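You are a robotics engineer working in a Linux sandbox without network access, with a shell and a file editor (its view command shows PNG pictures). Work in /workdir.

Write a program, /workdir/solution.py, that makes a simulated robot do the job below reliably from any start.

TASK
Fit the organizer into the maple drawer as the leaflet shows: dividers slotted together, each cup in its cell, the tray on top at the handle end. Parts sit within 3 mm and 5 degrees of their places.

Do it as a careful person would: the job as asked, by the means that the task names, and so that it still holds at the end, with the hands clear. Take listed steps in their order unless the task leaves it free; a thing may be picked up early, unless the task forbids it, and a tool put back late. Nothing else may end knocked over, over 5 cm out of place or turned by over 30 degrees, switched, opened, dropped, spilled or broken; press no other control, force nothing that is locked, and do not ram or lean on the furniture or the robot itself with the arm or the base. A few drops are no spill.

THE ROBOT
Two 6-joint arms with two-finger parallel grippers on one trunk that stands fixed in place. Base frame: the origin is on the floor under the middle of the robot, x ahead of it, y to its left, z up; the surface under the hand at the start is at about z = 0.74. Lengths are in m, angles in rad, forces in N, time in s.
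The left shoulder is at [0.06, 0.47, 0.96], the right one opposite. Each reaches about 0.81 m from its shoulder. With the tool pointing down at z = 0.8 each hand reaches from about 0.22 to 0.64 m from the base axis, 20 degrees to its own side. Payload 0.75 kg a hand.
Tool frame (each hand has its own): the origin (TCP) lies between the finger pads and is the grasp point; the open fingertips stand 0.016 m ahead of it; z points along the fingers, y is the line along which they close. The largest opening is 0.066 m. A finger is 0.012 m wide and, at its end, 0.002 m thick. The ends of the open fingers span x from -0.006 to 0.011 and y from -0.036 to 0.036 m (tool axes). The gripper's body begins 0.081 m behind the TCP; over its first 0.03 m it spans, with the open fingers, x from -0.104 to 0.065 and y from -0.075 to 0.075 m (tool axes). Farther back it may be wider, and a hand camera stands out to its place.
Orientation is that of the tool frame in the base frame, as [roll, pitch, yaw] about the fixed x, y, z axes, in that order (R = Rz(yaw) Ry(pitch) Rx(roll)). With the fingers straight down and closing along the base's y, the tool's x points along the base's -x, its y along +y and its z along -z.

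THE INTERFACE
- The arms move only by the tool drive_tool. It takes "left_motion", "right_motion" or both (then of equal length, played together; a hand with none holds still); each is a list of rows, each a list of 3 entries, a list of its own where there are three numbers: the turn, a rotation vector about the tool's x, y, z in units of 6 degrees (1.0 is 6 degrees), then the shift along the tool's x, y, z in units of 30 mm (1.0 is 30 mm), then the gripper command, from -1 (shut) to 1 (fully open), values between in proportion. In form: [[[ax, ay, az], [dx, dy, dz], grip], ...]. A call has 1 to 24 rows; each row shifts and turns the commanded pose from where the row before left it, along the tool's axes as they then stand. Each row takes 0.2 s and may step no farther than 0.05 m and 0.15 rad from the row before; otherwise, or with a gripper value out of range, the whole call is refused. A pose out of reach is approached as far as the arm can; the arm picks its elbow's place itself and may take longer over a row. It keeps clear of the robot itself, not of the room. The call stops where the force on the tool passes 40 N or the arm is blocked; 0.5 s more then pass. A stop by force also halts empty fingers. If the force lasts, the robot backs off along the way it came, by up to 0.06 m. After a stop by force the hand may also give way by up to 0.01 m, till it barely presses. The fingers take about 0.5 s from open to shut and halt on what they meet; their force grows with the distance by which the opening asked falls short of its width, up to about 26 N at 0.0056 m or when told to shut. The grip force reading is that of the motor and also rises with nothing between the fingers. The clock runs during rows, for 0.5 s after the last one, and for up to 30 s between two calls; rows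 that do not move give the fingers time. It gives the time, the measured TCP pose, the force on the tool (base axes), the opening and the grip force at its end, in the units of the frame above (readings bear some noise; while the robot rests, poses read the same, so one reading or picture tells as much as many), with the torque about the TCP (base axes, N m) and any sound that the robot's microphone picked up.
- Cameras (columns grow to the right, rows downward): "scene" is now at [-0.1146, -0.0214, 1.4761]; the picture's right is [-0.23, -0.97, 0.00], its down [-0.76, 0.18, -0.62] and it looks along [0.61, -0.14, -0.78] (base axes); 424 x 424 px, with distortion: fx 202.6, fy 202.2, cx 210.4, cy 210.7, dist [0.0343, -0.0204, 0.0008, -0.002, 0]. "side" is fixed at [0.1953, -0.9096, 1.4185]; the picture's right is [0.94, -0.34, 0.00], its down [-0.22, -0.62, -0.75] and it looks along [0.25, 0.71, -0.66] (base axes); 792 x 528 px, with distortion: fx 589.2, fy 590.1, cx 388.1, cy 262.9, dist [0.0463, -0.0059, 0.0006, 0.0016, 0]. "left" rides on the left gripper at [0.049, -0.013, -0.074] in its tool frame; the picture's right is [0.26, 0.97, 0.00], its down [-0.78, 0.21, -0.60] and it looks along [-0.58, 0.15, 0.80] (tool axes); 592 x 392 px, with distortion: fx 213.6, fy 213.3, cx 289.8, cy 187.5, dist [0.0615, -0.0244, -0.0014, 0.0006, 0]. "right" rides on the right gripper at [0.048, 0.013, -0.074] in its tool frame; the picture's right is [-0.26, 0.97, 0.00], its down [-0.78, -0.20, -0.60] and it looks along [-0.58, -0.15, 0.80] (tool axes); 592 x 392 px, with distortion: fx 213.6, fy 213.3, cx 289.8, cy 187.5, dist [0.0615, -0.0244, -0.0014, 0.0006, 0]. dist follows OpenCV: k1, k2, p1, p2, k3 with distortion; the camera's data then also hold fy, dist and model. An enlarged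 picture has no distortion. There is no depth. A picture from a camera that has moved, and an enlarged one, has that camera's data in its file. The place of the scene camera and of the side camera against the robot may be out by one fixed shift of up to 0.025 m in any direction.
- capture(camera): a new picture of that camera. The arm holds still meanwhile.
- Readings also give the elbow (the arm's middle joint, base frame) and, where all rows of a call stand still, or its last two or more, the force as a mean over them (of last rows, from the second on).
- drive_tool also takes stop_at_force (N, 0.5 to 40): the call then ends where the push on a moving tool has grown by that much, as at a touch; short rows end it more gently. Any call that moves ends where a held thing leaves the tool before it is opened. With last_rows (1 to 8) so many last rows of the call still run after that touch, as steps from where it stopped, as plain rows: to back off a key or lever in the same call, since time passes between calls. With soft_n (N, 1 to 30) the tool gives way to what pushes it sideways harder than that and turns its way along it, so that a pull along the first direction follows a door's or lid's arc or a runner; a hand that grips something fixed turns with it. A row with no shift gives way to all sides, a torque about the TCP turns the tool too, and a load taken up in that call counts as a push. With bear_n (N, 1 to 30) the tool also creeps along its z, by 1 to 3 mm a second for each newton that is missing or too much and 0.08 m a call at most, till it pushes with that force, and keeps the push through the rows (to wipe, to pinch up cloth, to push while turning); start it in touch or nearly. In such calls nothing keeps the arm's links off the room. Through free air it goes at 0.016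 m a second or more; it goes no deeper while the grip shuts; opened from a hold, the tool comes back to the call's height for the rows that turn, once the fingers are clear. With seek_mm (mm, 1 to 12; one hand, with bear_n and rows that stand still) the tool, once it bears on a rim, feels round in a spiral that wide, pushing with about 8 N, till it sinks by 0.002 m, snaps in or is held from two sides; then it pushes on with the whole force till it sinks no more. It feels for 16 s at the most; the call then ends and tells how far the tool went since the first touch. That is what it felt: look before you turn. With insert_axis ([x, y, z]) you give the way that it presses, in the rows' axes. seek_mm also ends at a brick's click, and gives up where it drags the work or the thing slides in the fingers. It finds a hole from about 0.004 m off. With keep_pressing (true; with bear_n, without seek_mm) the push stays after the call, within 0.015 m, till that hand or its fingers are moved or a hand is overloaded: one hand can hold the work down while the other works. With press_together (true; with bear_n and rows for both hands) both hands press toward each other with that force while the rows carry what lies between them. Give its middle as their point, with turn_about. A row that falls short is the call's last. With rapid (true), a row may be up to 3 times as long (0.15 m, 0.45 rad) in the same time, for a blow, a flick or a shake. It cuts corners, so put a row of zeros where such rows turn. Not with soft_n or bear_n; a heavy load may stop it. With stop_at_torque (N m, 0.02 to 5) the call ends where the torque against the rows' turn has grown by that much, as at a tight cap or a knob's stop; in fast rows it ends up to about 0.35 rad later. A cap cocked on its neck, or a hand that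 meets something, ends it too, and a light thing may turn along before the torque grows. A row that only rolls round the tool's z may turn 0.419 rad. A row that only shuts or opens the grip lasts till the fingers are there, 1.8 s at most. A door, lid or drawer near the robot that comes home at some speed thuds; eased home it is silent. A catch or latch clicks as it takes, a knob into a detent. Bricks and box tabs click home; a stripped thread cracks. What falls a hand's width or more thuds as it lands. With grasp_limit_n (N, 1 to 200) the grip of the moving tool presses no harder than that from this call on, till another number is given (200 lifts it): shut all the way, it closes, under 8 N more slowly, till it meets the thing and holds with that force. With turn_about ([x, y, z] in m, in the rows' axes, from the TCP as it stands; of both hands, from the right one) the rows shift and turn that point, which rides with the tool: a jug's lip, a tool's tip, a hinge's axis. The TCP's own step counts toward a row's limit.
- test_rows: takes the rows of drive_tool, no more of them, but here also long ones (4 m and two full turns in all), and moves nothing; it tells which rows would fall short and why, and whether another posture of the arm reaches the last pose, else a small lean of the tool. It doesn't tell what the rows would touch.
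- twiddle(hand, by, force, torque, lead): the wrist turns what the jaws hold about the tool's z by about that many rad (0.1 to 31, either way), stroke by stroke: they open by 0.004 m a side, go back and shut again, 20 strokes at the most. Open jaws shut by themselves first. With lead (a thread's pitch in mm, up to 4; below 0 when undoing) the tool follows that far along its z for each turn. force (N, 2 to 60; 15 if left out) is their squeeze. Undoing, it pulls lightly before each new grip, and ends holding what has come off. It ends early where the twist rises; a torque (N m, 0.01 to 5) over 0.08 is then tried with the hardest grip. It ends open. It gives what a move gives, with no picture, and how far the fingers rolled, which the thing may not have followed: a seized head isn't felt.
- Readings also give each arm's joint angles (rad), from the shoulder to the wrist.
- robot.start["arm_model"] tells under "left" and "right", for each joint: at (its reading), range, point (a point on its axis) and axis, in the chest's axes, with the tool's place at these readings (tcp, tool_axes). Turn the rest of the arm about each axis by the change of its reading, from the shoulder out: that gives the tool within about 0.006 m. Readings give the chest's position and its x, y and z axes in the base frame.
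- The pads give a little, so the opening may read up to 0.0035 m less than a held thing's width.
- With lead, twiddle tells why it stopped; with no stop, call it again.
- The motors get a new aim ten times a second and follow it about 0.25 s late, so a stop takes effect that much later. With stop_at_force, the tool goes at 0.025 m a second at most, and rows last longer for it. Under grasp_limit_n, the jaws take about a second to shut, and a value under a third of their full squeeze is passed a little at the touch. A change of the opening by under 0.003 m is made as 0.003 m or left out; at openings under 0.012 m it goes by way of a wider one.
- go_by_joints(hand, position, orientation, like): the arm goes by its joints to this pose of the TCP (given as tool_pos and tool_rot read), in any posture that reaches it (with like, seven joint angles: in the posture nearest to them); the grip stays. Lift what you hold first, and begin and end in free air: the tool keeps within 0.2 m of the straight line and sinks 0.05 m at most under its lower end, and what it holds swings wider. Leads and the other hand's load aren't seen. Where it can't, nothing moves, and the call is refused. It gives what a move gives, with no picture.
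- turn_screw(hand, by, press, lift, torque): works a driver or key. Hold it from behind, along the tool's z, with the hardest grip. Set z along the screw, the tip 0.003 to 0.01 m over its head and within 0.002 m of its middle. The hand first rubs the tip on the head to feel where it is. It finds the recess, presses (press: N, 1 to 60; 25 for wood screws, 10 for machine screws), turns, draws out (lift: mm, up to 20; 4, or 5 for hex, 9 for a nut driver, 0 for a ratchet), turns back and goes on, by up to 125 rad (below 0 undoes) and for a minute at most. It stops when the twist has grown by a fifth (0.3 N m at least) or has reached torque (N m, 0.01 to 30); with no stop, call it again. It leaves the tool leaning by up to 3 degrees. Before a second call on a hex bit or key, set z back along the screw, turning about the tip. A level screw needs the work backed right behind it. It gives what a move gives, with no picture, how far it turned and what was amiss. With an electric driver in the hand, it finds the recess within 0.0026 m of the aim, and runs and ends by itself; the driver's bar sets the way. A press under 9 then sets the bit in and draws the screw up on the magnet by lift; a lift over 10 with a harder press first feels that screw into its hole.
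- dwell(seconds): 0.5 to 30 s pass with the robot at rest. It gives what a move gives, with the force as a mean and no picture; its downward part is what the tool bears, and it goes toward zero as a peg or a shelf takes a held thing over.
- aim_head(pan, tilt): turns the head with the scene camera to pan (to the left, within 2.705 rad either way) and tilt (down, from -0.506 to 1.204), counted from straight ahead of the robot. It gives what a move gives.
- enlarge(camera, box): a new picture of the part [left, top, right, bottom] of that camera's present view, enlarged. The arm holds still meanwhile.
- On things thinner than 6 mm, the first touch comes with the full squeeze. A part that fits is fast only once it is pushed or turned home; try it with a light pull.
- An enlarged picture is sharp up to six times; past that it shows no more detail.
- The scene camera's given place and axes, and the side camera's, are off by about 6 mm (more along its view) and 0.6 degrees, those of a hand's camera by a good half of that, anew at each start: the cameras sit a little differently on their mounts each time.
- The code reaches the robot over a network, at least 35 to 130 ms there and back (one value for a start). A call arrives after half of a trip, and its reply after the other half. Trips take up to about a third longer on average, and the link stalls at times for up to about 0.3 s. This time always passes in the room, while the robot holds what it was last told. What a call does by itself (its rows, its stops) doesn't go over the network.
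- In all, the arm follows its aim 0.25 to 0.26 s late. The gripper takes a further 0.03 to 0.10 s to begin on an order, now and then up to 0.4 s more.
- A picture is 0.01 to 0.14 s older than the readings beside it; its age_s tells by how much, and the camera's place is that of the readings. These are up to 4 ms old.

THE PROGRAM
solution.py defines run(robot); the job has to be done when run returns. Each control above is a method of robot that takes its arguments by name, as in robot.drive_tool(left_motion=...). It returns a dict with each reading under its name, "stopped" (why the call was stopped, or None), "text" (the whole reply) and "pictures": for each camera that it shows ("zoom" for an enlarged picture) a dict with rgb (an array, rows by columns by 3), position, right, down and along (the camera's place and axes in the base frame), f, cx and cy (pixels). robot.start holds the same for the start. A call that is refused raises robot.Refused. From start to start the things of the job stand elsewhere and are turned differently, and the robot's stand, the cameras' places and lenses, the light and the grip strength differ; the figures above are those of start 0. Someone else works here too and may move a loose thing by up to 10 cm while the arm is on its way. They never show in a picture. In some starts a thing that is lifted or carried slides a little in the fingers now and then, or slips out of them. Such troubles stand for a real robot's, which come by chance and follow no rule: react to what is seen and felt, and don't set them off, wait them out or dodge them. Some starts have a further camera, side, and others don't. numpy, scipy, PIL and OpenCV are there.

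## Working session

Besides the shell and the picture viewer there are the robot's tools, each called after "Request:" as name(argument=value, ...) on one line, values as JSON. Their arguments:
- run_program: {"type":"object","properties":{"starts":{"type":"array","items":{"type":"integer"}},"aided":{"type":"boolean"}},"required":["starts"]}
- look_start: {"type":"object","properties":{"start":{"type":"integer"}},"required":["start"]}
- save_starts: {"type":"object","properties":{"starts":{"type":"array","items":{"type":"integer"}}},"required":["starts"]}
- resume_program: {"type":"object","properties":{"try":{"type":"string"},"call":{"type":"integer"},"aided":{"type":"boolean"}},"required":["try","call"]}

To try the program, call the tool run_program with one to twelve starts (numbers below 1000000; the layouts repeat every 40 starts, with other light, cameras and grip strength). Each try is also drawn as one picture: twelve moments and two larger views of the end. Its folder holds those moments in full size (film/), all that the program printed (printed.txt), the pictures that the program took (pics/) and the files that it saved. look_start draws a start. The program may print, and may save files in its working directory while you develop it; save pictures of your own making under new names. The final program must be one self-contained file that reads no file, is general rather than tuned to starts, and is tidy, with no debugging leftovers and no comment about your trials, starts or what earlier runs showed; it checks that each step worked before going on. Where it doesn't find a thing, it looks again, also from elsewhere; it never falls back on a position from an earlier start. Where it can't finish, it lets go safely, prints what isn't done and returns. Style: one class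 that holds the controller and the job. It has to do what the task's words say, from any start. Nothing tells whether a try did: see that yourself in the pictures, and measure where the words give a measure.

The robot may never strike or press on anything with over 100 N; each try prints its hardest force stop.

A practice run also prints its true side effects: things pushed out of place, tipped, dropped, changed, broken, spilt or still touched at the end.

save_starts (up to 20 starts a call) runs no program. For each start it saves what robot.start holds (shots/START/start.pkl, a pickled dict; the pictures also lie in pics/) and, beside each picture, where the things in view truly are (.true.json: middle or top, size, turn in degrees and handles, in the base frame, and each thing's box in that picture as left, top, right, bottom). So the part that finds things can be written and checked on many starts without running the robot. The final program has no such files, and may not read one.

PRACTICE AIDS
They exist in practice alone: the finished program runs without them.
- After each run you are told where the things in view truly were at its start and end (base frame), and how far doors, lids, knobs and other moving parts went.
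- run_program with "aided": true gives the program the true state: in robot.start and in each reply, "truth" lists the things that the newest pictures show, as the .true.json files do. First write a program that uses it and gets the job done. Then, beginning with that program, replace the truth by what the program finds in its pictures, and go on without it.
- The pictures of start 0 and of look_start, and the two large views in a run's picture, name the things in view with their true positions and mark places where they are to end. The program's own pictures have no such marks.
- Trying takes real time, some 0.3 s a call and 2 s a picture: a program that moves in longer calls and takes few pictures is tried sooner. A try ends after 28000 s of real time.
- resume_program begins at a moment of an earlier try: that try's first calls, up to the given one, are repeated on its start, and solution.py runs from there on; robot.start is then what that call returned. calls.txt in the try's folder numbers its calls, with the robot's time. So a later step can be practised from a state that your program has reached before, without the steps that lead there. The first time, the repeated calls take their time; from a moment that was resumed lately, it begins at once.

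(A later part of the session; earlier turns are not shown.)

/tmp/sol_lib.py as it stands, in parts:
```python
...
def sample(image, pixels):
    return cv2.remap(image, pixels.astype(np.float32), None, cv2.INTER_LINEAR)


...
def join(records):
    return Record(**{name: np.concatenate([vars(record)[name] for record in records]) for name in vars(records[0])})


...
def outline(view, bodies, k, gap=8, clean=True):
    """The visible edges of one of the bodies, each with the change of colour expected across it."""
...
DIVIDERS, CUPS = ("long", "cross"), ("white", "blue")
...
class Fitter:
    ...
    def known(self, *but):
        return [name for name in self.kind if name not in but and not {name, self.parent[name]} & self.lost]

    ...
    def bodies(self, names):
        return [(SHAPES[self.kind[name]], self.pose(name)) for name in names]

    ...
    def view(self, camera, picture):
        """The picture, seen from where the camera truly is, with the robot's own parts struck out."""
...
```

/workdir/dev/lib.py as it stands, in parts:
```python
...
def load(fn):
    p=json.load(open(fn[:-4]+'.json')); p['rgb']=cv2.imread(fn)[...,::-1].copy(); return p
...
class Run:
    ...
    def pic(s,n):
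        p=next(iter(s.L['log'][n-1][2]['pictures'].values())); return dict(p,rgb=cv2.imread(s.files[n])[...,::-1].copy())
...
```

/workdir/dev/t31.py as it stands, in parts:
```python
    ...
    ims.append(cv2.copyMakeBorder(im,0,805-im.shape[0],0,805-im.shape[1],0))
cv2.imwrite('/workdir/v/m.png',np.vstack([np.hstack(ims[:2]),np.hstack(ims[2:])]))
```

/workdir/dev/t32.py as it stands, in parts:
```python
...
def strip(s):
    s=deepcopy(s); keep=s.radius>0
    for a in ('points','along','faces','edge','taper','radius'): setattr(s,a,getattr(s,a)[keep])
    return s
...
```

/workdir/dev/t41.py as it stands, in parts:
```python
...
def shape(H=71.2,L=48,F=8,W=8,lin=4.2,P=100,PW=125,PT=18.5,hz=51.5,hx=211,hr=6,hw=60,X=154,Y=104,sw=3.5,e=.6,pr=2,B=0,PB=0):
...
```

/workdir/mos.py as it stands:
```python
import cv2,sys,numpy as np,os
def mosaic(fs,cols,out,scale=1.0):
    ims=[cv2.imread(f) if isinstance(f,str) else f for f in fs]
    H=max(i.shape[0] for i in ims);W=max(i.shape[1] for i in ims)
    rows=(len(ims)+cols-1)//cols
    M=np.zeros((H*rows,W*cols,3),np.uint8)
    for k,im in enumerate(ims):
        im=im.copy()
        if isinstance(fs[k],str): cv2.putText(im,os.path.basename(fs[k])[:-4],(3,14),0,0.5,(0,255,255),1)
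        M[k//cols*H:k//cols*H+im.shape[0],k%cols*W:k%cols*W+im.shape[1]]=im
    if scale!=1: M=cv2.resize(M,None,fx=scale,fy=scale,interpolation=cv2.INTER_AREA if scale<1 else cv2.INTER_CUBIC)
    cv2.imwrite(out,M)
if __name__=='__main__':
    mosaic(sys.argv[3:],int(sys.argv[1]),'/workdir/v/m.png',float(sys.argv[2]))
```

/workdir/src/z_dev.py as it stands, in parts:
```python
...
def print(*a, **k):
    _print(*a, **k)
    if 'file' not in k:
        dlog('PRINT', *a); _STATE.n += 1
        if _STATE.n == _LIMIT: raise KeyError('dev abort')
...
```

Request:
run_program(starts=[200,201,202,203,204,205,206,207], aided=false)

```text
start 200: the program ran to its end; ended at 902 s after 588 calls; force stops 0; side effects: none; picture: runs/024_start200/film.png
truly, at the start (base frame, m): maple drawer case middle [0.45, -0.177, 0.79], turned 90.0 degrees; long divider middle [0.455, 0.25, 0.766], turned 19.0 degrees; cross divider middle [0.482, 0.17, 0.766], turned 19.0 degrees; long divider middle [0.469, 0.21, 0.766], turned 19.0 degrees; cross divider middle [0.496, 0.131, 0.766], turned 19.0 degrees; blue organizer cup middle [0.582, -0.431, 0.776], turned -43.0 degrees; white organizer cup middle [0.344, -0.465, 0.776], turned 14.0 degrees; sliding top tray middle [0.469, -0.547, 0.757], turned -86.0 degrees; divider board middle [0.476, 0.19, 0.75], turned -71.0 degrees; cup board middle [0.466, -0.5, 0.743], turned -86.0 degrees
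truly, at the end (base frame, m): maple drawer case middle [0.45, -0.177, 0.79], turned 90.0 degrees; long divider middle [0.415, -0.149, 0.768], turned 90.0 degrees; cross divider middle [0.45, -0.129, 0.768], turned 180.0 degrees; long divider middle [0.485, -0.15, 0.768], turned 90.0 degrees; cross divider middle [0.45, -0.064, 0.768], turned 180.0 degrees; blue organizer cup middle [0.518, -0.096, 0.778], turned 0.0 degrees; white organizer cup middle [0.381, -0.095, 0.778], turned 90.0 degrees; sliding top tray middle [0.45, -0.25, 0.799], turned -90.0 degrees; cup board middle [0.466, -0.5, 0.743], turned -86.0 degrees; divider board middle [0.475, 0.191, 0.75], turned -71.0 degrees
Every part is in its place.

start 201: the program ran to its end; ended at 952 s after 613 calls; force stops 0; side effects: none; picture: runs/024_start201/film.png
truly, at the start (base frame, m): maple drawer case middle [0.407, -0.165, 0.79], turned -89.0 degrees; long divider middle [0.446, 0.22, 0.766], turned -1.0 degrees; cross divider middle [0.444, 0.136, 0.766], turned -1.0 degrees; long divider middle [0.445, 0.178, 0.766], turned -1.0 degrees; cross divider middle [0.443, 0.094, 0.766], turned -1.0 degrees; blue organizer cup middle [0.581, -0.423, 0.776], turned 55.0 degrees; white organizer cup middle [0.45, -0.415, 0.775], turned 108.0 degrees; sliding top tray middle [0.563, -0.546, 0.757], turned -85.0 degrees; divider board middle [0.444, 0.157, 0.75], turned -91.0 degrees; cup board middle [0.559, -0.499, 0.743], turned -85.0 degrees
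truly, at the end (base frame, m): maple drawer case middle [0.408, -0.165, 0.79], turned -89.0 degrees; long divider middle [0.444, -0.192, 0.768], turned -89.0 degrees; cross divider middle [0.409, -0.212, 0.768], turned -179.0 degrees; long divider middle [0.374, -0.193, 0.768], turned -89.0 degrees; cross divider middle [0.41, -0.277, 0.768], turned -179.0 degrees; blue organizer cup middle [0.478, -0.244, 0.778], turned 91.0 degrees; white organizer cup middle [0.34, -0.245, 0.778], turned -180.0 degrees; sliding top tray middle [0.408, -0.092, 0.799], turned 91.0 degrees; divider board middle [0.445, 0.156, 0.75], turned -91.0 degrees; cup board middle [0.559, -0.499, 0.743], turned -85.0 degrees
Every part is in its place.

start 202: the program ran to its end; ended at 1064 s after 636 calls; force stops 0; side effects: none; picture: runs/024_start202/film.png
truly, at the start (base frame, m): maple drawer case middle [0.554, -0.025, 0.79], turned -92.0 degrees; long divider middle [0.529, 0.346, 0.766], turned -4.0 degrees; cross divider middle [0.524, 0.262, 0.766], turned -4.0 degrees; long divider middle [0.526, 0.304, 0.766], turned -4.0 degrees; cross divider middle [0.521, 0.22, 0.766], turned -4.0 degrees; blue organizer cup middle [0.697, -0.342, 0.775], turned -168.0 degrees; white organizer cup middle [0.522, -0.291, 0.776], turned -39.0 degrees; sliding top tray middle [0.615, -0.435, 0.757], turned -98.0 degrees; divider board middle [0.525, 0.283, 0.75], turned -94.0 degrees
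truly, at the end (base frame, m): maple drawer case middle [0.554, -0.025, 0.79], turned -92.0 degrees; long divider middle [0.588, -0.054, 0.768], turned -92.0 degrees; cross divider middle [0.553, -0.072, 0.768], turned 178.0 degrees; long divider middle [0.518, -0.051, 0.768], turned -92.0 degrees; cross divider middle [0.55, -0.138, 0.768], turned 178.0 degrees; blue organizer cup middle [0.483, -0.103, 0.778], turned 175.0 degrees; white organizer cup middle [0.621, -0.107, 0.778], turned -92.0 degrees; sliding top tray middle [0.558, 0.049, 0.799], turned 88.0 degrees; divider board middle [0.525, 0.284, 0.75], turned -94.0 degrees; cup board middle [0.54, -0.359, 0.743], turned -89.0 degrees
Every part is in its place.

start 203: the program ran to its end; ended at 1040 s after 610 calls; force stops 0; side effects: none; picture: runs/024_start203/film.png
truly, at the start (base frame, m): maple drawer case middle [0.528, -0.115, 0.79], turned -95.0 degrees; long divider middle [0.519, 0.296, 0.766], turned 9.0 degrees; cross divider middle [0.532, 0.213, 0.766], turned 9.0 degrees; long divider middle [0.526, 0.255, 0.766], turned 9.0 degrees; cross divider middle [0.539, 0.172, 0.766], turned 9.0 degrees; blue organizer cup middle [0.604, -0.386, 0.776], turned -29.0 degrees; white organizer cup middle [0.439, -0.42, 0.776], turned -41.0 degrees; sliding top tray middle [0.496, -0.546, 0.756], turned 92.0 degrees; divider board middle [0.529, 0.234, 0.75], turned -81.0 degrees
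truly, at the end (base frame, m): maple drawer case middle [0.528, -0.114, 0.79], turned -95.0 degrees; long divider middle [0.561, -0.145, 0.768], turned -95.0 degrees; cross divider middle [0.525, -0.161, 0.768], turned 175.0 degrees; long divider middle [0.491, -0.138, 0.768], turned -95.0 degrees; cross divider middle [0.519, -0.226, 0.768], turned -5.0 degrees; blue organizer cup middle [0.453, -0.188, 0.778], turned -95.0 degrees; white organizer cup middle [0.591, -0.2, 0.778], turned 175.0 degrees; sliding top tray middle [0.535, -0.042, 0.799], turned -95.0 degrees; cup board middle [0.527, -0.456, 0.743], turned -92.0 degrees; divider board middle [0.528, 0.236, 0.75], turned -82.0 degrees
second long divider: it slipped out of the fingers
Every part is in its place.

start 204: the program ran to its end; ended at 912 s after 592 calls; force stops 0; side effects: none; picture: runs/024_start204/film.png
truly, at the start (base frame, m): maple drawer case middle [0.432, -0.019, 0.79], turned -90.0 degrees; long divider middle [0.414, 0.359, 0.766], turned 4.0 degrees; cross divider middle [0.419, 0.275, 0.766], turned 4.0 degrees; long divider middle [0.417, 0.317, 0.766], turned 4.0 degrees; cross divider middle [0.422, 0.233, 0.766], turned 4.0 degrees; blue organizer cup middle [0.529, -0.296, 0.776], turned 99.0 degrees; white organizer cup middle [0.319, -0.347, 0.776], turned 20.0 degrees; sliding top tray middle [0.477, -0.437, 0.757], turned 140.0 degrees; divider board middle [0.418, 0.296, 0.75], turned -86.0 degrees; cup board middle [0.414, -0.384, 0.743], turned -86.0 degrees
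truly, at the end (base frame, m): maple drawer case middle [0.432, -0.019, 0.79], turned -90.0 degrees; long divider middle [0.467, -0.046, 0.768], turned -90.0 degrees; cross divider middle [0.432, -0.066, 0.768], turned 0.0 degrees; long divider middle [0.397, -0.046, 0.768], turned -90.0 degrees; cross divider middle [0.433, -0.131, 0.768], turned -180.0 degrees; blue organizer cup middle [0.362, -0.1, 0.778], turned 0.0 degrees; white organizer cup middle [0.501, -0.098, 0.778], turned 91.0 degrees; sliding top tray middle [0.432, 0.053, 0.799], turned -89.0 degrees; divider board middle [0.418, 0.297, 0.75], turned -86.0 degrees; cup board middle [0.414, -0.384, 0.743], turned -86.0 degrees
white cup: the white cup isn't where it was
Every part is in its place.

start 205: the program ran to its end; ended at 748 s after 505 calls; force stops 0; side effects: none; picture: runs/024_start205/film.png
truly, at the start (base frame, m): maple drawer case middle [0.475, -0.022, 0.79], turned 90.0 degrees; long divider middle [0.421, 0.4, 0.766], turned 6.0 degrees; cross divider middle [0.429, 0.317, 0.766], turned 6.0 degrees; long divider middle [0.425, 0.358, 0.766], turned 6.0 degrees; cross divider middle [0.434, 0.275, 0.766], turned 6.0 degrees; blue organizer cup middle [0.584, -0.348, 0.776], turned 97.0 degrees; white organizer cup middle [0.407, -0.284, 0.776], turned 124.0 degrees; sliding top tray middle [0.521, -0.434, 0.757], turned -104.0 degrees; divider board middle [0.427, 0.337, 0.75], turned -84.0 degrees; cup board middle [0.532, -0.388, 0.743], turned -104.0 degrees; drawer leaflet middle [0.795, 0.006, 0.873], turned -78.0 degrees
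truly, at the end (base frame, m): maple drawer case middle [0.475, -0.022, 0.79], turned 90.0 degrees; long divider middle [0.44, 0.005, 0.768], turned 90.0 degrees; cross divider middle [0.474, 0.026, 0.768], turned -180.0 degrees; long divider middle [0.51, 0.006, 0.768], turned 90.0 degrees; cross divider middle [0.475, 0.09, 0.768], turned -180.0 degrees; blue organizer cup middle [0.543, 0.059, 0.778], turned -179.0 degrees; white organizer cup middle [0.406, 0.056, 0.778], turned -90.0 degrees; sliding top tray middle [0.476, -0.096, 0.799], turned 90.0 degrees; divider board middle [0.427, 0.337, 0.75], turned -84.0 degrees; cup board middle [0.532, -0.388, 0.743], turned -104.0 degrees
Every part is in its place.

start 206: the program ran to its end; ended at 883 s after 573 calls; force stops 0; side effects: none; picture: runs/024_start206/film.png
truly, at the start (base frame, m): maple drawer case middle [0.487, -0.063, 0.79], turned -88.0 degrees; long divider middle [0.497, 0.33, 0.766], turned -6.0 degrees; cross divider middle [0.488, 0.246, 0.766], turned -6.0 degrees; long divider middle [0.492, 0.288, 0.766], turned -6.0 degrees; cross divider middle [0.484, 0.204, 0.766], turned -6.0 degrees; blue organizer cup middle [0.623, -0.416, 0.776], turned 171.0 degrees; white organizer cup middle [0.43, -0.345, 0.776], turned 146.0 degrees; sliding top tray middle [0.518, -0.476, 0.757], turned -19.0 degrees; divider board middle [0.49, 0.267, 0.75], turned -96.0 degrees
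truly, at the end (base frame, m): maple drawer case middle [0.487, -0.063, 0.79], turned -88.0 degrees; long divider middle [0.523, -0.089, 0.768], turned -88.0 degrees; cross divider middle [0.489, -0.11, 0.768], turned -178.0 degrees; long divider middle [0.453, -0.091, 0.768], turned -88.0 degrees; cross divider middle [0.49, -0.176, 0.768], turned -178.0 degrees; blue organizer cup middle [0.42, -0.143, 0.778], turned -178.0 degrees; white organizer cup middle [0.559, -0.141, 0.778], turned -88.0 degrees; sliding top tray middle [0.485, 0.01, 0.799], turned 92.0 degrees; divider board middle [0.49, 0.266, 0.75], turned -96.0 degrees; cup board middle [0.545, -0.468, 0.743], turned -109.0 degrees
Every part is in its place.

start 207: the program ran to its end; ended at 880 s after 599 calls; force stops 0; side effects: none; picture: runs/024_start207/film.png
truly, at the start (base frame, m): maple drawer case middle [0.525, -0.065, 0.79], turned 107.0 degrees; long divider middle [0.557, 0.348, 0.766], turned -9.0 degrees; cross divider middle [0.544, 0.265, 0.766], turned -9.0 degrees; long divider middle [0.551, 0.306, 0.766], turned -9.0 degrees; cross divider middle [0.538, 0.223, 0.766], turned -9.0 degrees; blue organizer cup middle [0.641, -0.362, 0.776], turned 169.0 degrees; white organizer cup middle [0.461, -0.34, 0.776], turned 64.0 degrees; sliding top tray middle [0.493, -0.487, 0.756], turned -99.0 degrees; divider board middle [0.548, 0.285, 0.75], turned -99.0 degrees
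truly, at the end (base frame, m): maple drawer case middle [0.525, -0.065, 0.79], turned 107.0 degrees; long divider middle [0.484, -0.049, 0.768], turned 107.0 degrees; cross divider middle [0.511, -0.02, 0.768], turned -163.0 degrees; long divider middle [0.551, -0.028, 0.768], turned 107.0 degrees; cross divider middle [0.492, 0.043, 0.768], turned 17.0 degrees; blue organizer cup middle [0.567, 0.032, 0.778], turned 107.0 degrees; white organizer cup middle [0.436, -0.008, 0.778], turned -73.0 degrees; sliding top tray middle [0.546, -0.135, 0.799], turned -73.0 degrees; divider board middle [0.548, 0.286, 0.75], turned -99.0 degrees; cup board middle [0.592, -0.415, 0.743], turned -101.0 degrees
Every part is in its place.
```

```bash
cd /workdir && ls runs/024_start200 && cat runs/024_start200/printed.txt && tail -3 runs/024_start200/calls.txt | cut -c1-300; ls dev; grep -rl "truly, at the end" runs/024_start200 | head
```

```text
calls.txt
film
film.png
pics
printed.txt
solution.py
Every part is in its place.
586 901.7 s enlarge
587 901.8 s enlarge
588 901.9 s enlarge
cal.pkl
chk.py
drift.py
ed.py
lib.py
replay.py
t1.py
t10.py
t11.py
t12.py
t13.py
t14.py
t15.py
t16.py
t17.py
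t18.py
t19.py
t2.py
t20.py
t21.py
t22.py
t23.py
t24.py
t25.py
t26.py
t27.py
t28.py
t29.py
t3.py
t30.py
t31.py
t32.py
t33.py
t34.py
t35.py
t36.py
t37.py
t4.py
t40.py
t41.py
t42.py
t43.py
t44.py
t45.py
t46.py
t47.py
t48.py
t49.py
t5.py
t50.py
t6.py
t7.py
t8.py
t9.py
util.py
vis.py
```

View /workdir/runs/024_start203/film.png

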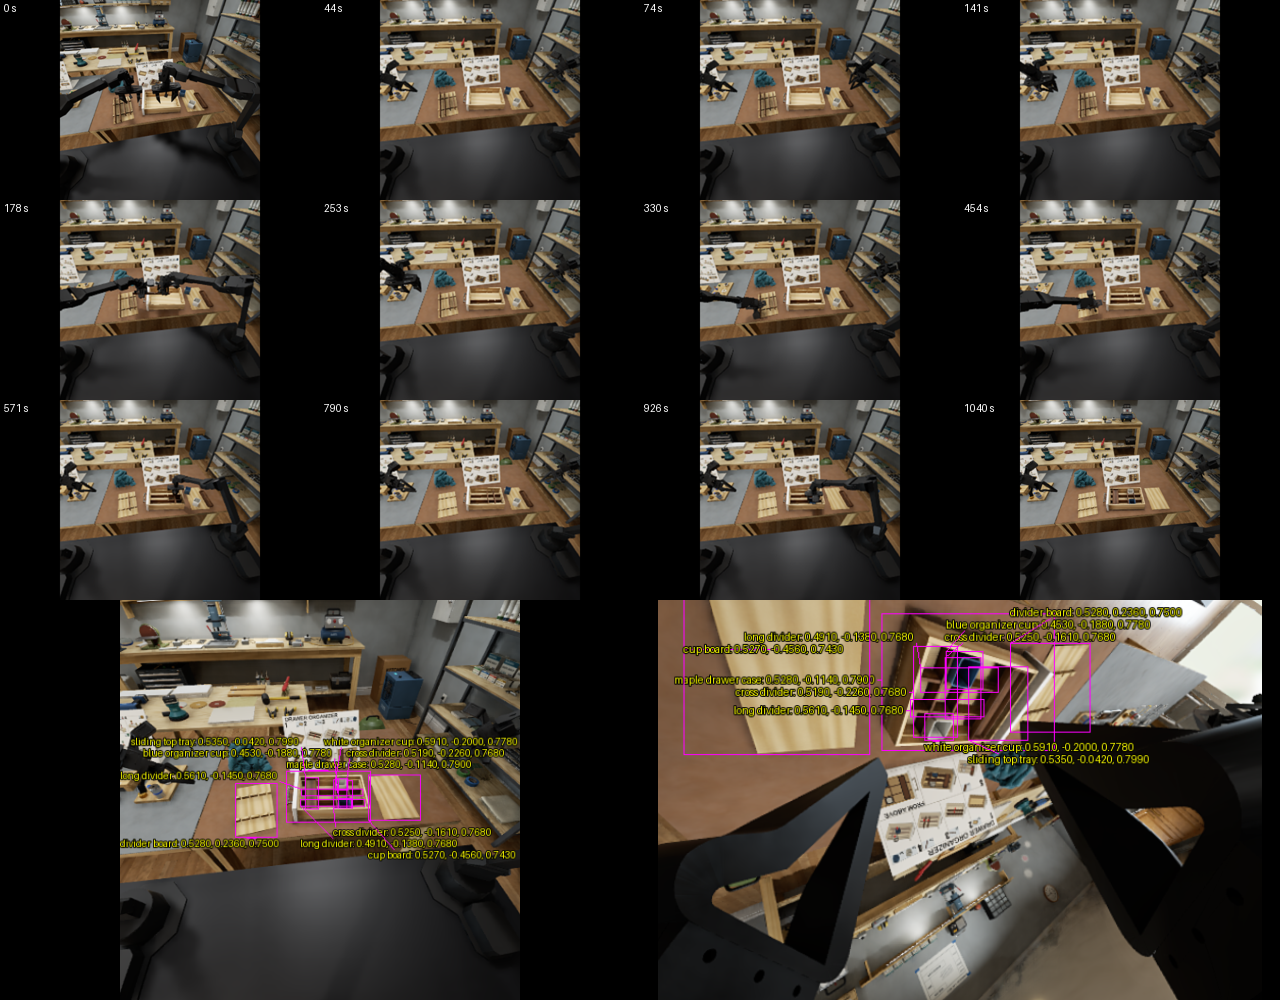

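```bash
cd /workdir && cat > dev/end.py <<'E'
# end.py < lines: start | drawer x y yaw | long x y z yaw ... in the order L C L C blue white tray
import sys, numpy as np
W={'L':[(27.5,35,768,0,360),(27.5,-35,768,0,360)],'C':[(47.5,0,768,90,180),(112.5,0,768,90,180)],'B':[(80,-69,778,0,90)],'W':[(80,69,778,0,90)],'T':[(-72.5,0,799,0,180)]}
for line in sys.stdin:
    if not line.strip(): continue
    p=[q.split() for q in line.split('|')]; s=p[0][0]; d=np.array(p[1],float); parts=[(k,np.array(v,float)) for k,v in zip('LCLCBWT',p[2:])]
    def errs(c,yaw):
        a=np.radians(yaw); R=np.array([[np.cos(a),np.sin(a)],[-np.sin(a),np.cos(a)]]); out=[]
        for k,v in parts:
            l=R@(v[:2]-c); w=min(W[k],key=lambda w:np.hypot(*(l-w[:2])))
            out.append((k,l-w[:2],v[2]-w[2],(v[3]-yaw-w[3]+w[4]/2)%w[4]-w[4]/2))
        return out
    G=[(d[:2]+[x,y],d[2]+t) for x in np.linspace(-.5,.5,5) for y in np.linspace(-.5,.5,5) for t in np.linspace(-.5,.5,11)]
    best=min(G,key=lambda g:sum((e[1]**2).sum() for e in errs(*g)[:4]))
    E=errs(*best); ok=all(np.hypot(np.hypot(*e[1]),e[2])<3 and abs(e[3])<5 for e in E)
    print(s,'OK  ' if ok else 'FAIL',' '.join(f'{k}:{np.hypot(np.hypot(*e),z):.1f}/{t:.0f}' for k,e,z,t in E))
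E
cat > dev/ends.txt <<'E'
200|450 -177 90|415 -149 768 90|450 -129 768 180|485 -150 768 90|450 -64 768 180|518 -96 778 0|381 -95 778 90|450 -250 799 -90
201|408 -165 -89|444 -192 768 -89|409 -212 768 -179|374 -193 768 -89|410 -277 768 -179|478 -244 778 91|340 -245 778 -180|408 -92 799 91
202|554 -25 -92|588 -54 768 -92|553 -72 768 178|518 -51 768 -92|550 -138 768 178|483 -103 778 175|621 -107 778 -92|558 49 799 88
203|528 -114 -95|561 -145 768 -95|525 -161 768 175|491 -138 768 -95|519 -226 768 -5|453 -188 778 -95|591 -200 778 175|535 -42 799 -95
204|432 -19 -90|467 -46 768 -90|432 -66 768 0|397 -46 768 -90|433 -131 768 -180|362 -100 778 0|501 -98 778 91|432 53 799 -89
205|475 -22 90|440 5 768 90|474 26 768 -180|510 6 768 90|475 90 768 -180|543 59 778 -179|406 56 778 -90|476 -96 799 90
206|487 -63 -88|523 -89 768 -88|489 -110 768 -178|453 -91 768 -88|490 -176 768 -178|420 -143 778 -178|559 -141 778 -88|485 10 799 92
207|525 -65 107|484 -49 768 107|511 -20 768 -163|551 -28 768 107|492 43 768 17|567 32 778 107|436 -8 778 -73|546 -135 799 -73
E
python dev/end.py < dev/ends.txt; ls runs/024_start201/pics | head -24 | tr '\n' ' '; sed -n 1,30p runs/024_start201/calls.txt | cut -c1-150
```

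```text
200 OK   L:0.1/0 C:0.3/0 L:0.6/0 C:0.4/0 B:1.6/0 W:1.4/0 T:1.0/0
201 FAIL L:0.3/0 C:0.3/0 L:0.3/0 C:0.2/0 B:137.4/0 W:138.6/-1 T:0.6/0
202 OK   L:0.2/0 C:0.7/0 L:0.3/0 C:0.6/0 B:1.0/-3 W:1.1/0 T:1.8/0
203 OK   L:0.6/-0 C:0.6/-0 L:0.5/-0 C:0.1/-0 B:0.2/-0 W:0.7/-0 T:0.4/-0
204 OK   L:0.3/-0 C:0.2/-0 L:0.3/-0 C:0.3/-0 B:1.7/-0 W:0.5/0 T:1.3/0
205 OK   L:0.3/-0 C:0.9/-0 L:0.3/-0 C:0.8/-0 B:0.9/1 W:1.7/-0 T:1.6/-0
206 OK   L:0.3/0 C:0.6/0 L:0.2/0 C:0.8/0 B:1.6/0 W:0.7/0 T:0.4/0
207 OK   L:0.1/-0 C:0.7/-0 L:0.3/-0 C:0.3/-0 B:0.6/-0 W:0.9/-0 T:1.5/-0
000_left.json 000_left.png 000_right.json 000_right.png 000_scene.json 000_scene.png 000_side.json 000_side.png 002_scene.json 002_scene.png 006_zoom.json 006_zoom.png 007_zoom.json 007_zoom.png 008_zoom.json 008_zoom.png 012_zoom.json 012_zoom.png 013_left.json 013_left.png 016_left.json 016_left.png 019_left.json 019_left.png 1 1.5 s aim_head
2 1.6 s capture
3 5.3 s drive_tool
4 9.2 s drive_tool
5 9.3 s enlarge
6 9.5 s enlarge
7 9.6 s enlarge
8 17.7 s drive_tool
9 20.4 s drive_tool
10 20.6 s enlarge
11 20.8 s capture
12 24.6 s drive_tool
13 24.7 s capture
14 29.6 s drive_tool
15 29.7 s capture
16 33.7 s drive_tool
17 33.9 s capture
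18 39.4 s drive_tool
19 41.7 s drive_tool
20 41.8 s capture
21 47.2 s drive_tool
22 49.5 s drive_tool
23 49.7 s capture
24 55.4 s drive_tool
25 56.8 s drive_tool
26 56.9 s capture
27 62.5 s drive_tool
28 63.5 s drive_tool
29 63.7 s capture
30 69.3 s drive_tool
```

View /workdir/runs/024_start201/film.png

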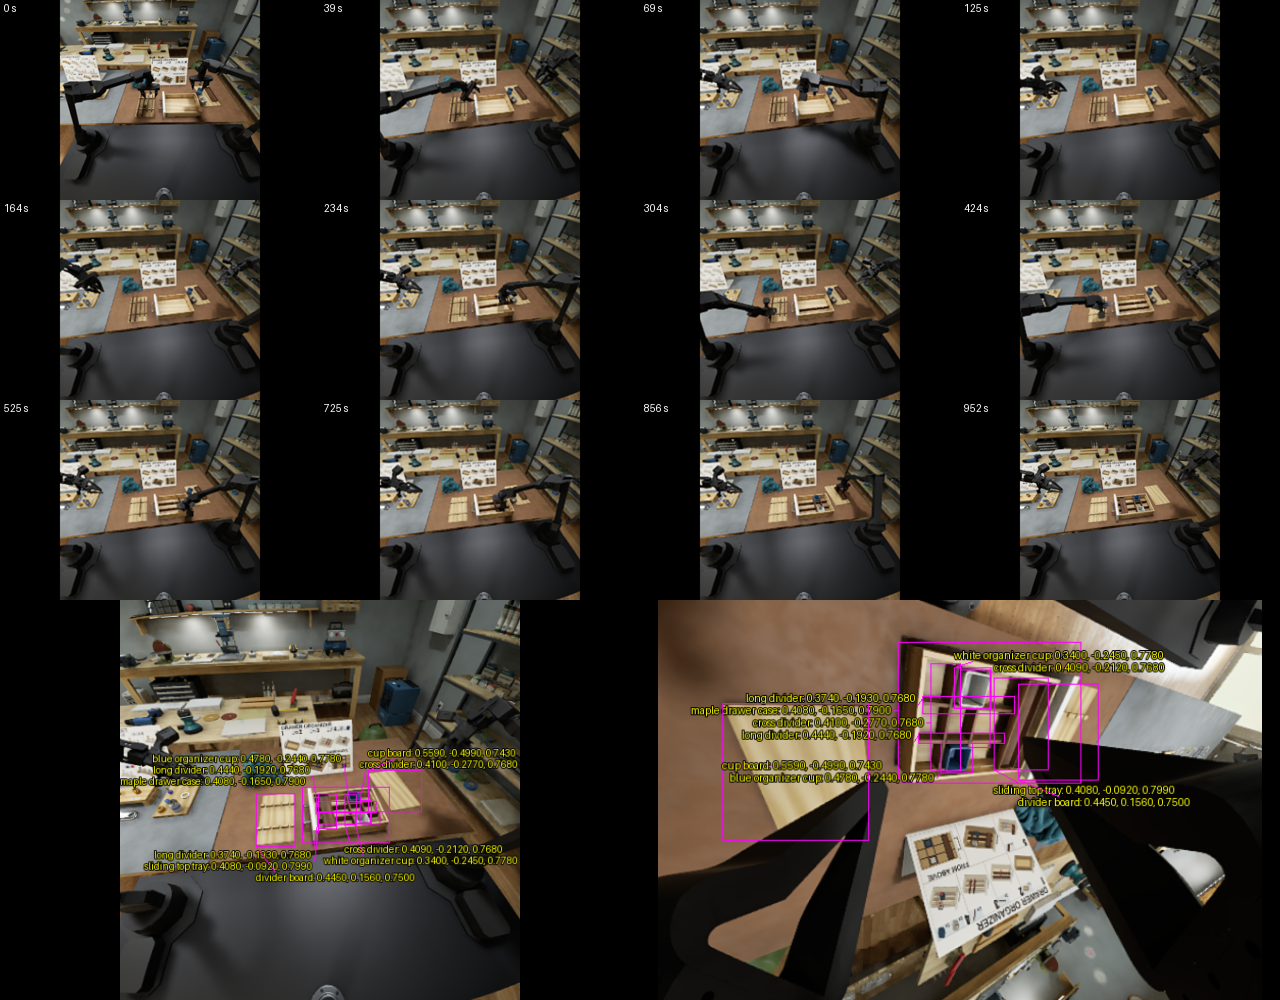

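```bash
cd /workdir && sed -n 30,75p runs/024_start201/calls.txt | tr '\n' ';'; echo; ls runs/024_start201/pics/*.png | sed -n 15,50p | xargs -n1 basename | tr '\n' ' '; cat dev/lib.py; python - <<'E'
import cv2,glob,numpy as np
fs=sorted(glob.glob('/workdir/runs/024_start201/pics/*.png'))
fs=[f for f in fs if 33<int(f.split('/')[-1][:3])<75][:24]
T=[]
for f in fs:
    im=cv2.imread(f); s=380/max(im.shape[:2]); im=cv2.resize(im,None,fx=s,fy=s); im=cv2.copyMakeBorder(im,0,380-im.shape[0],0,380-im.shape[1],0)
    cv2.putText(im,f.split('/')[-1][:-4],(5,20),0,.6,(0,255,255),2); T.append(im)
while len(T)%5: T.append(T[0]*0)
cv2.imwrite('/workdir/v/m.png',np.vstack([np.hstack(T[i:i+5]) for i in range(0,len(T),5)]))
E
```

```text
30 69.3 s drive_tool;31 71.2 s drive_tool;32 71.3 s capture;33 76.9 s drive_tool;34 78.7 s drive_tool;35 80.7 s drive_tool;36 82.6 s drive_tool;37 82.8 s enlarge;38 82.9 s enlarge;39 83.0 s enlarge;40 94.0 s drive_tool;41 95.9 s drive_tool;42 96.0 s enlarge;43 96.2 s enlarge;44 96.3 s enlarge;45 107.5 s drive_tool;46 111.2 s drive_tool;47 111.3 s enlarge;48 111.5 s enlarge;49 111.6 s enlarge;50 117.5 s drive_tool;51 121.2 s drive_tool;52 121.3 s enlarge;53 121.5 s enlarge;54 121.6 s enlarge;55 125.0 s drive_tool;56 126.9 s drive_tool;57 127.0 s enlarge;58 127.1 s enlarge;59 127.3 s enlarge;60 131.9 s drive_tool;61 135.8 s drive_tool;62 135.9 s enlarge;63 136.1 s enlarge;64 136.2 s enlarge;65 143.9 s drive_tool;66 144.1 s enlarge;67 144.2 s enlarge;68 144.3 s enlarge;69 149.1 s drive_tool;70 153.8 s drive_tool;71 153.9 s enlarge;72 154.1 s enlarge;73 154.2 s enlarge;74 164.0 s drive_tool;75 167.9 s drive_tool;
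029_right.png 033_right.png 037_right.png 041_right.png 048_zoom.png 049_zoom.png 050_zoom.png 054_zoom.png 055_zoom.png 056_zoom.png 060_zoom.png 061_zoom.png 062_zoom.png 066_zoom.png 067_zoom.png 068_zoom.png 072_zoom.png 073_zoom.png 074_zoom.png 078_zoom.png 079_zoom.png 080_zoom.png 083_zoom.png 084_zoom.png 085_zoom.png 089_zoom.png 090_zoom.png 091_zoom.png 095_zoom.png 096_zoom.png 097_zoom.png 101_zoom.png 102_zoom.png 103_zoom.png 105_zoom.png 106_zoom.png import sys,json,glob,pickle,time,os
sys.path.insert(0,'/workdir')
from mos import mosaic
open('/tmp/sol_lib.py','w').write(''.join(open(_f).read() for _f in sorted(glob.glob('/workdir/src/[a-y]_*.py'))))
exec(compile(open('/tmp/sol_lib.py').read(),'/tmp/sol_lib.py','exec'))
ESTIMATE = ('parent', 'local', 'slack', 'covariance')
np.set_printoptions(suppress=True,linewidth=200,precision=3)
def load(fn):
    p=json.load(open(fn[:-4]+'.json')); p['rgb']=cv2.imread(fn)[...,::-1].copy(); return p
KIND={'maple drawer case':'drawer','long divider':'long','cross divider':'cross','blue organizer cup':'blue','white organizer cup':'white','sliding top tray':'tray','divider board':'rack'}
def tposes(things):
    out=[]
    for t in things:
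        k=KIND.get(t['name'])
        if not k: continue
        y=np.radians(t['yaw']+(90 if k=='rack' else 0)); T=flat(*t['centre'][:2],t['centre'][2]-t['size'][2]/2,y)
        if k=='drawer': T=T@frame([.0275,0,0])
        out.append((k,T))
    return out
def truth(s):
    T={}
    for f in glob.glob(f'/workdir/shots/{s%40}/pics/*.true.json'):
        for t in json.load(open(f))['things']: T[(t['name'],tuple(t['centre']))]=t
    o=tposes([T[k] for k in sorted(T)])
    if not any(k=='rack' for k,_ in o):
        d=[T for k,T in o if k in('long','cross')]; R=d[0].copy(); R[:3,3]=np.mean([T[:3,3] for T in d],0); R[2,3]=.74; o.append(('rack',R))
    return o
def draw(v,r,scale=2):
    im=cv2.resize(v.rgb[...,::-1],None,fx=scale,fy=scale,interpolation=cv2.INTER_CUBIC)
    m=cv2.resize(v.free.astype(np.uint8),None,fx=scale,fy=scale,interpolation=cv2.INTER_NEAREST)
    cs,_=cv2.findContours(m,cv2.RETR_LIST,cv2.CHAIN_APPROX_SIMPLE); cv2.drawContours(im,cs,-1,(255,128,0),1)
    if r is not None:
      for u,n,g in zip(r.edges.pixel,r.edges.normal,r.good):
        t=n[::-1]*[1,-1]; a=(u+.5-2*t)*scale-.5;b=(u+.5+2*t)*scale-.5
        cv2.line(im,tuple((a*16).astype(int).tolist()),tuple((b*16).astype(int).tolist()),(0,255,0) if g else (0,0,255),1,cv2.LINE_AA,4)
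    return im
def staged(s):
    """A Fitter with the true layout of a start, arms at rest."""
    st=pickle.load(open(f'/workdir/shots/{s}/start.pkl','rb')); f=Fitter(Record(start=st)); t=dict(truth(s))
    for h in HANDS: f.angles[h]=inverse(f.chain[h], pointing(WATCH_FROM[h], (0.5, -0.08, TABLE_Z)))
    for n in ('drawer','rack','white cup','blue cup','tray'): f.set(n,None,t[f.kind[n]],spread(1,1))
    f.lost=set(); behind=f.corners('drawer')
    f.keep_out[2:] = [block((behind[:, 0].max() + 0.07, 2), behind[:, 1].mean() + np.array([-0.3, 0.3]), (0, 1.02))]
    return f
def gdesc(g):
    T=g.pose; p=apply(T,FINGERTIP)*1e3
    return f'({p[0]:.0f},{p[1]:.0f} l{np.degrees(np.arcsin(T[0,2])):.0f} w{g.width*1e3:.0f})'
class Run:
    def __init__(s,d):
        s.d=d='/workdir/runs/'+d; s.L=L=pickle.load(open(d+'/log.pkl','rb')); st=L['start']
        for c,p in st['pictures'].items(): p['rgb']=cv2.imread(f'{d}/pics/000_{c}.png')
        s.f=Fitter(Record(start=st)); s.snaps=L['snaps']
        fs=sorted((f for f in glob.glob(d+'/pics/*.png') if not os.path.basename(f).startswith('000')),key=lambda f:int(os.path.basename(f).split('_')[0]))
        s.files=dict(zip([i+1 for i,l in enumerate(L['log']) if l[2].get('pictures')],fs))
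    def pic(s,n):
        p=next(iter(s.L['log'][n-1][2]['pictures'].values())); return dict(p,rgb=cv2.imread(s.files[n])[...,::-1].copy())
    def at(s,call,which='pre'):
        sn=[x for x in s.snaps if x['call']==call and 'names' in x][0]; vars(s.f).update(deepcopy(sn[which]))
        return s.f,{c:s.pic(p['call']) for c,p in sn['pictures'].items()},sn['names']
```

View /workdir/v/m.png

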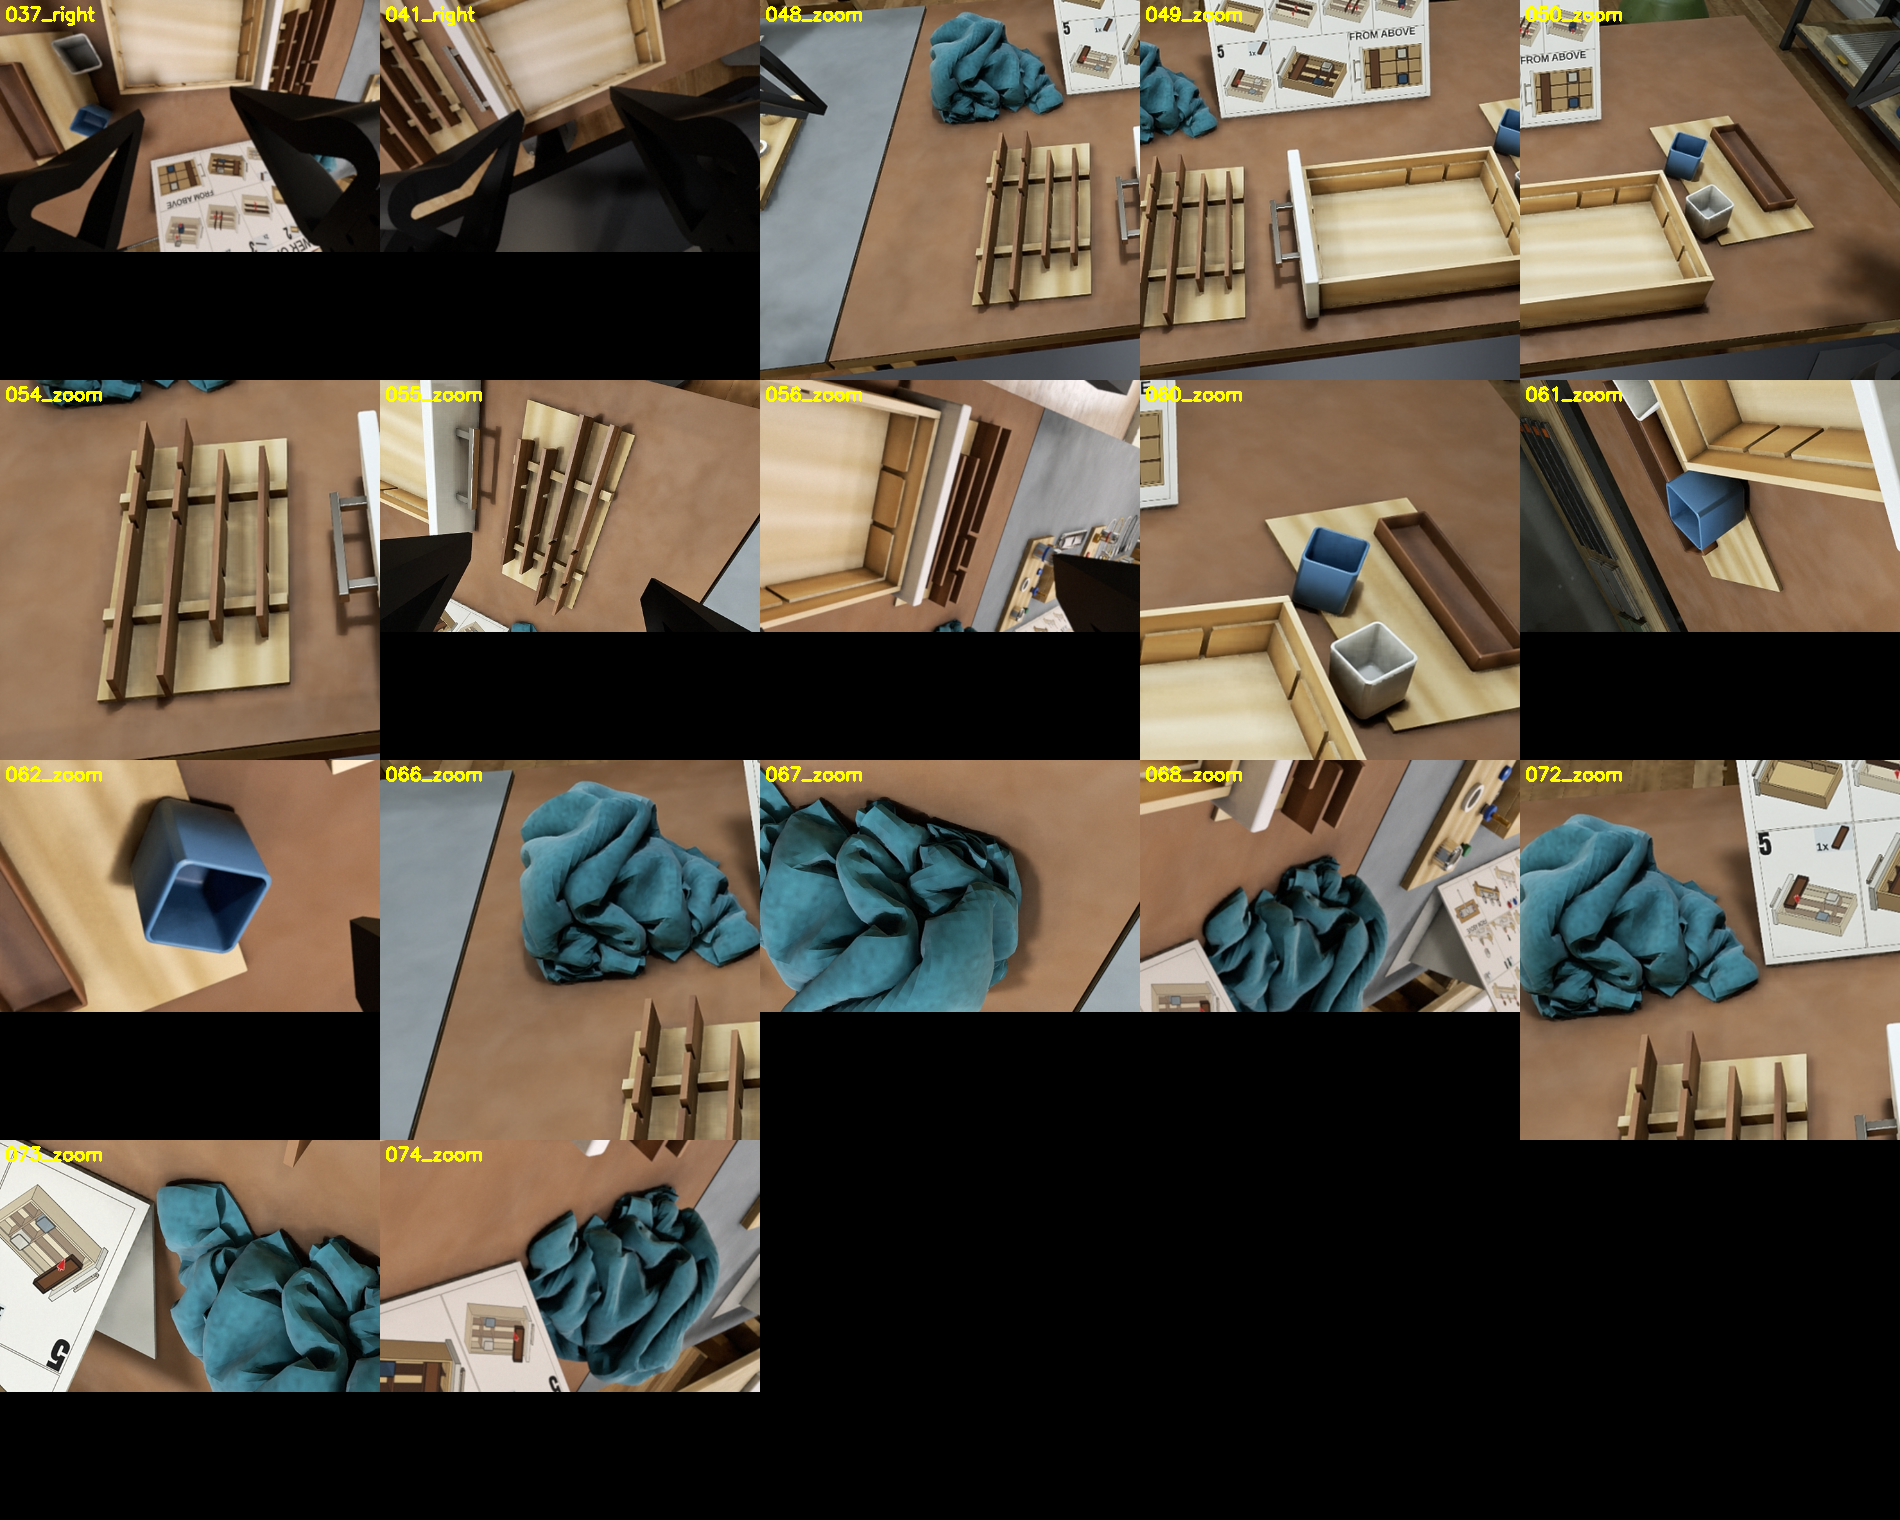

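```bash
cd /workdir/dev && cat > t51.py <<'E'
from lib import *
def tint(view, cup, others):
    e = outline(view, [cup, *others], 0, 4)
    inside = (e.pixel[:, None] + [[-2.5], [2.5]] * e.normal[:, None])[e.sides == cup[0].material[0]]
    if len(inside) < 5: return None
    l=sample(view.look, inside[None])[0]; rgb=np.log(sample(view.rgb, inside[None])[0]+8.)
    return len(inside), np.median(l[:,2]), np.median(rgb[:,2]-rgb[:,0]), np.median(l[:,0])
out=[]
for d in sys.argv[2:]:
    R=Run(d); f=R.f
    for sn in R.snaps:
        if 'names' not in sn or f.kind[sn['names'][0]] not in CUPS: continue
        n=sn['names'][0]; vars(f).update(deepcopy(sn['post']))
        for c,p in sn['pictures'].items():
            v=f.view(c,R.pic(p['call'])); t=tint(v,f.bodies([n])[0],f.bodies(f.known(n)))
            if t: out.append((d,sn['call'],n,c,n in f.lost,*t))
pickle.dump(out,open(sys.argv[1],'wb'))
E
L=$(cd ../runs; ls -d 018_* 019_* 020_* 021_* 022_* 023_*); A=$(echo $L | cut -d' ' -f1-14); B=$(echo $L | cut -d' ' -f15-); (python t51.py /tmp/t1.pkl $A & python t51.py /tmp/t2.pkl $B; wait) 2>&1 | tail; python - <<'E'
import pickle,numpy as np
o=pickle.load(open('/tmp/t1.pkl','rb'))+pickle.load(open('/tmp/t2.pkl','rb'))
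np.set_printoptions(precision=2,suppress=True)
for n in('white cup','blue cup'):
  for c in('scene','left','right'):
    a=np.array([x[5:] for x in o if x[2]==n and x[3]==c and not x[4] and x[5]>15])
    print(n,c,len(a),'look',np.percentile(a[:,1],[0,1,10,50,90,99,100]),'b/r',np.percentile(a[:,2],[0,1,10,50,90,99,100]))
E
```

```text
white cup scene 206 look [-2.76 -2.71 -2.58 -2.47 -2.33 -1.36 -1.22] b/r [-0.61 -0.57 -0.3  -0.11 -0.01  0.71  0.81]
white cup left 236 look [-2.67 -2.62 -2.54 -2.45 -2.32 -1.26 -1.17] b/r [-0.53 -0.52 -0.33 -0.1  -0.01  0.79  0.9 ]
white cup right 268 look [-2.58 -2.52 -2.51 -2.44 -2.27 -1.45 -1.3 ] b/r [-0.42 -0.37 -0.19 -0.04  0.03  0.7   0.82]
blue cup scene 180 look [-2.29 -2.22 -1.9  -1.51 -1.21 -0.97 -0.89] b/r [-0.11 -0.1   0.2   0.53  0.69  0.81  0.88]
blue cup left 210 look [-2.68 -2.34 -1.99 -1.6  -1.32 -1.04 -0.98] b/r [-0.48 -0.05  0.33  0.49  0.64  0.76  0.79]
blue cup right 206 look [-2.7  -2.34 -1.99 -1.68 -1.41 -1.21 -1.04] b/r [-0.5  -0.05  0.28  0.46  0.62  0.75  0.82]
```

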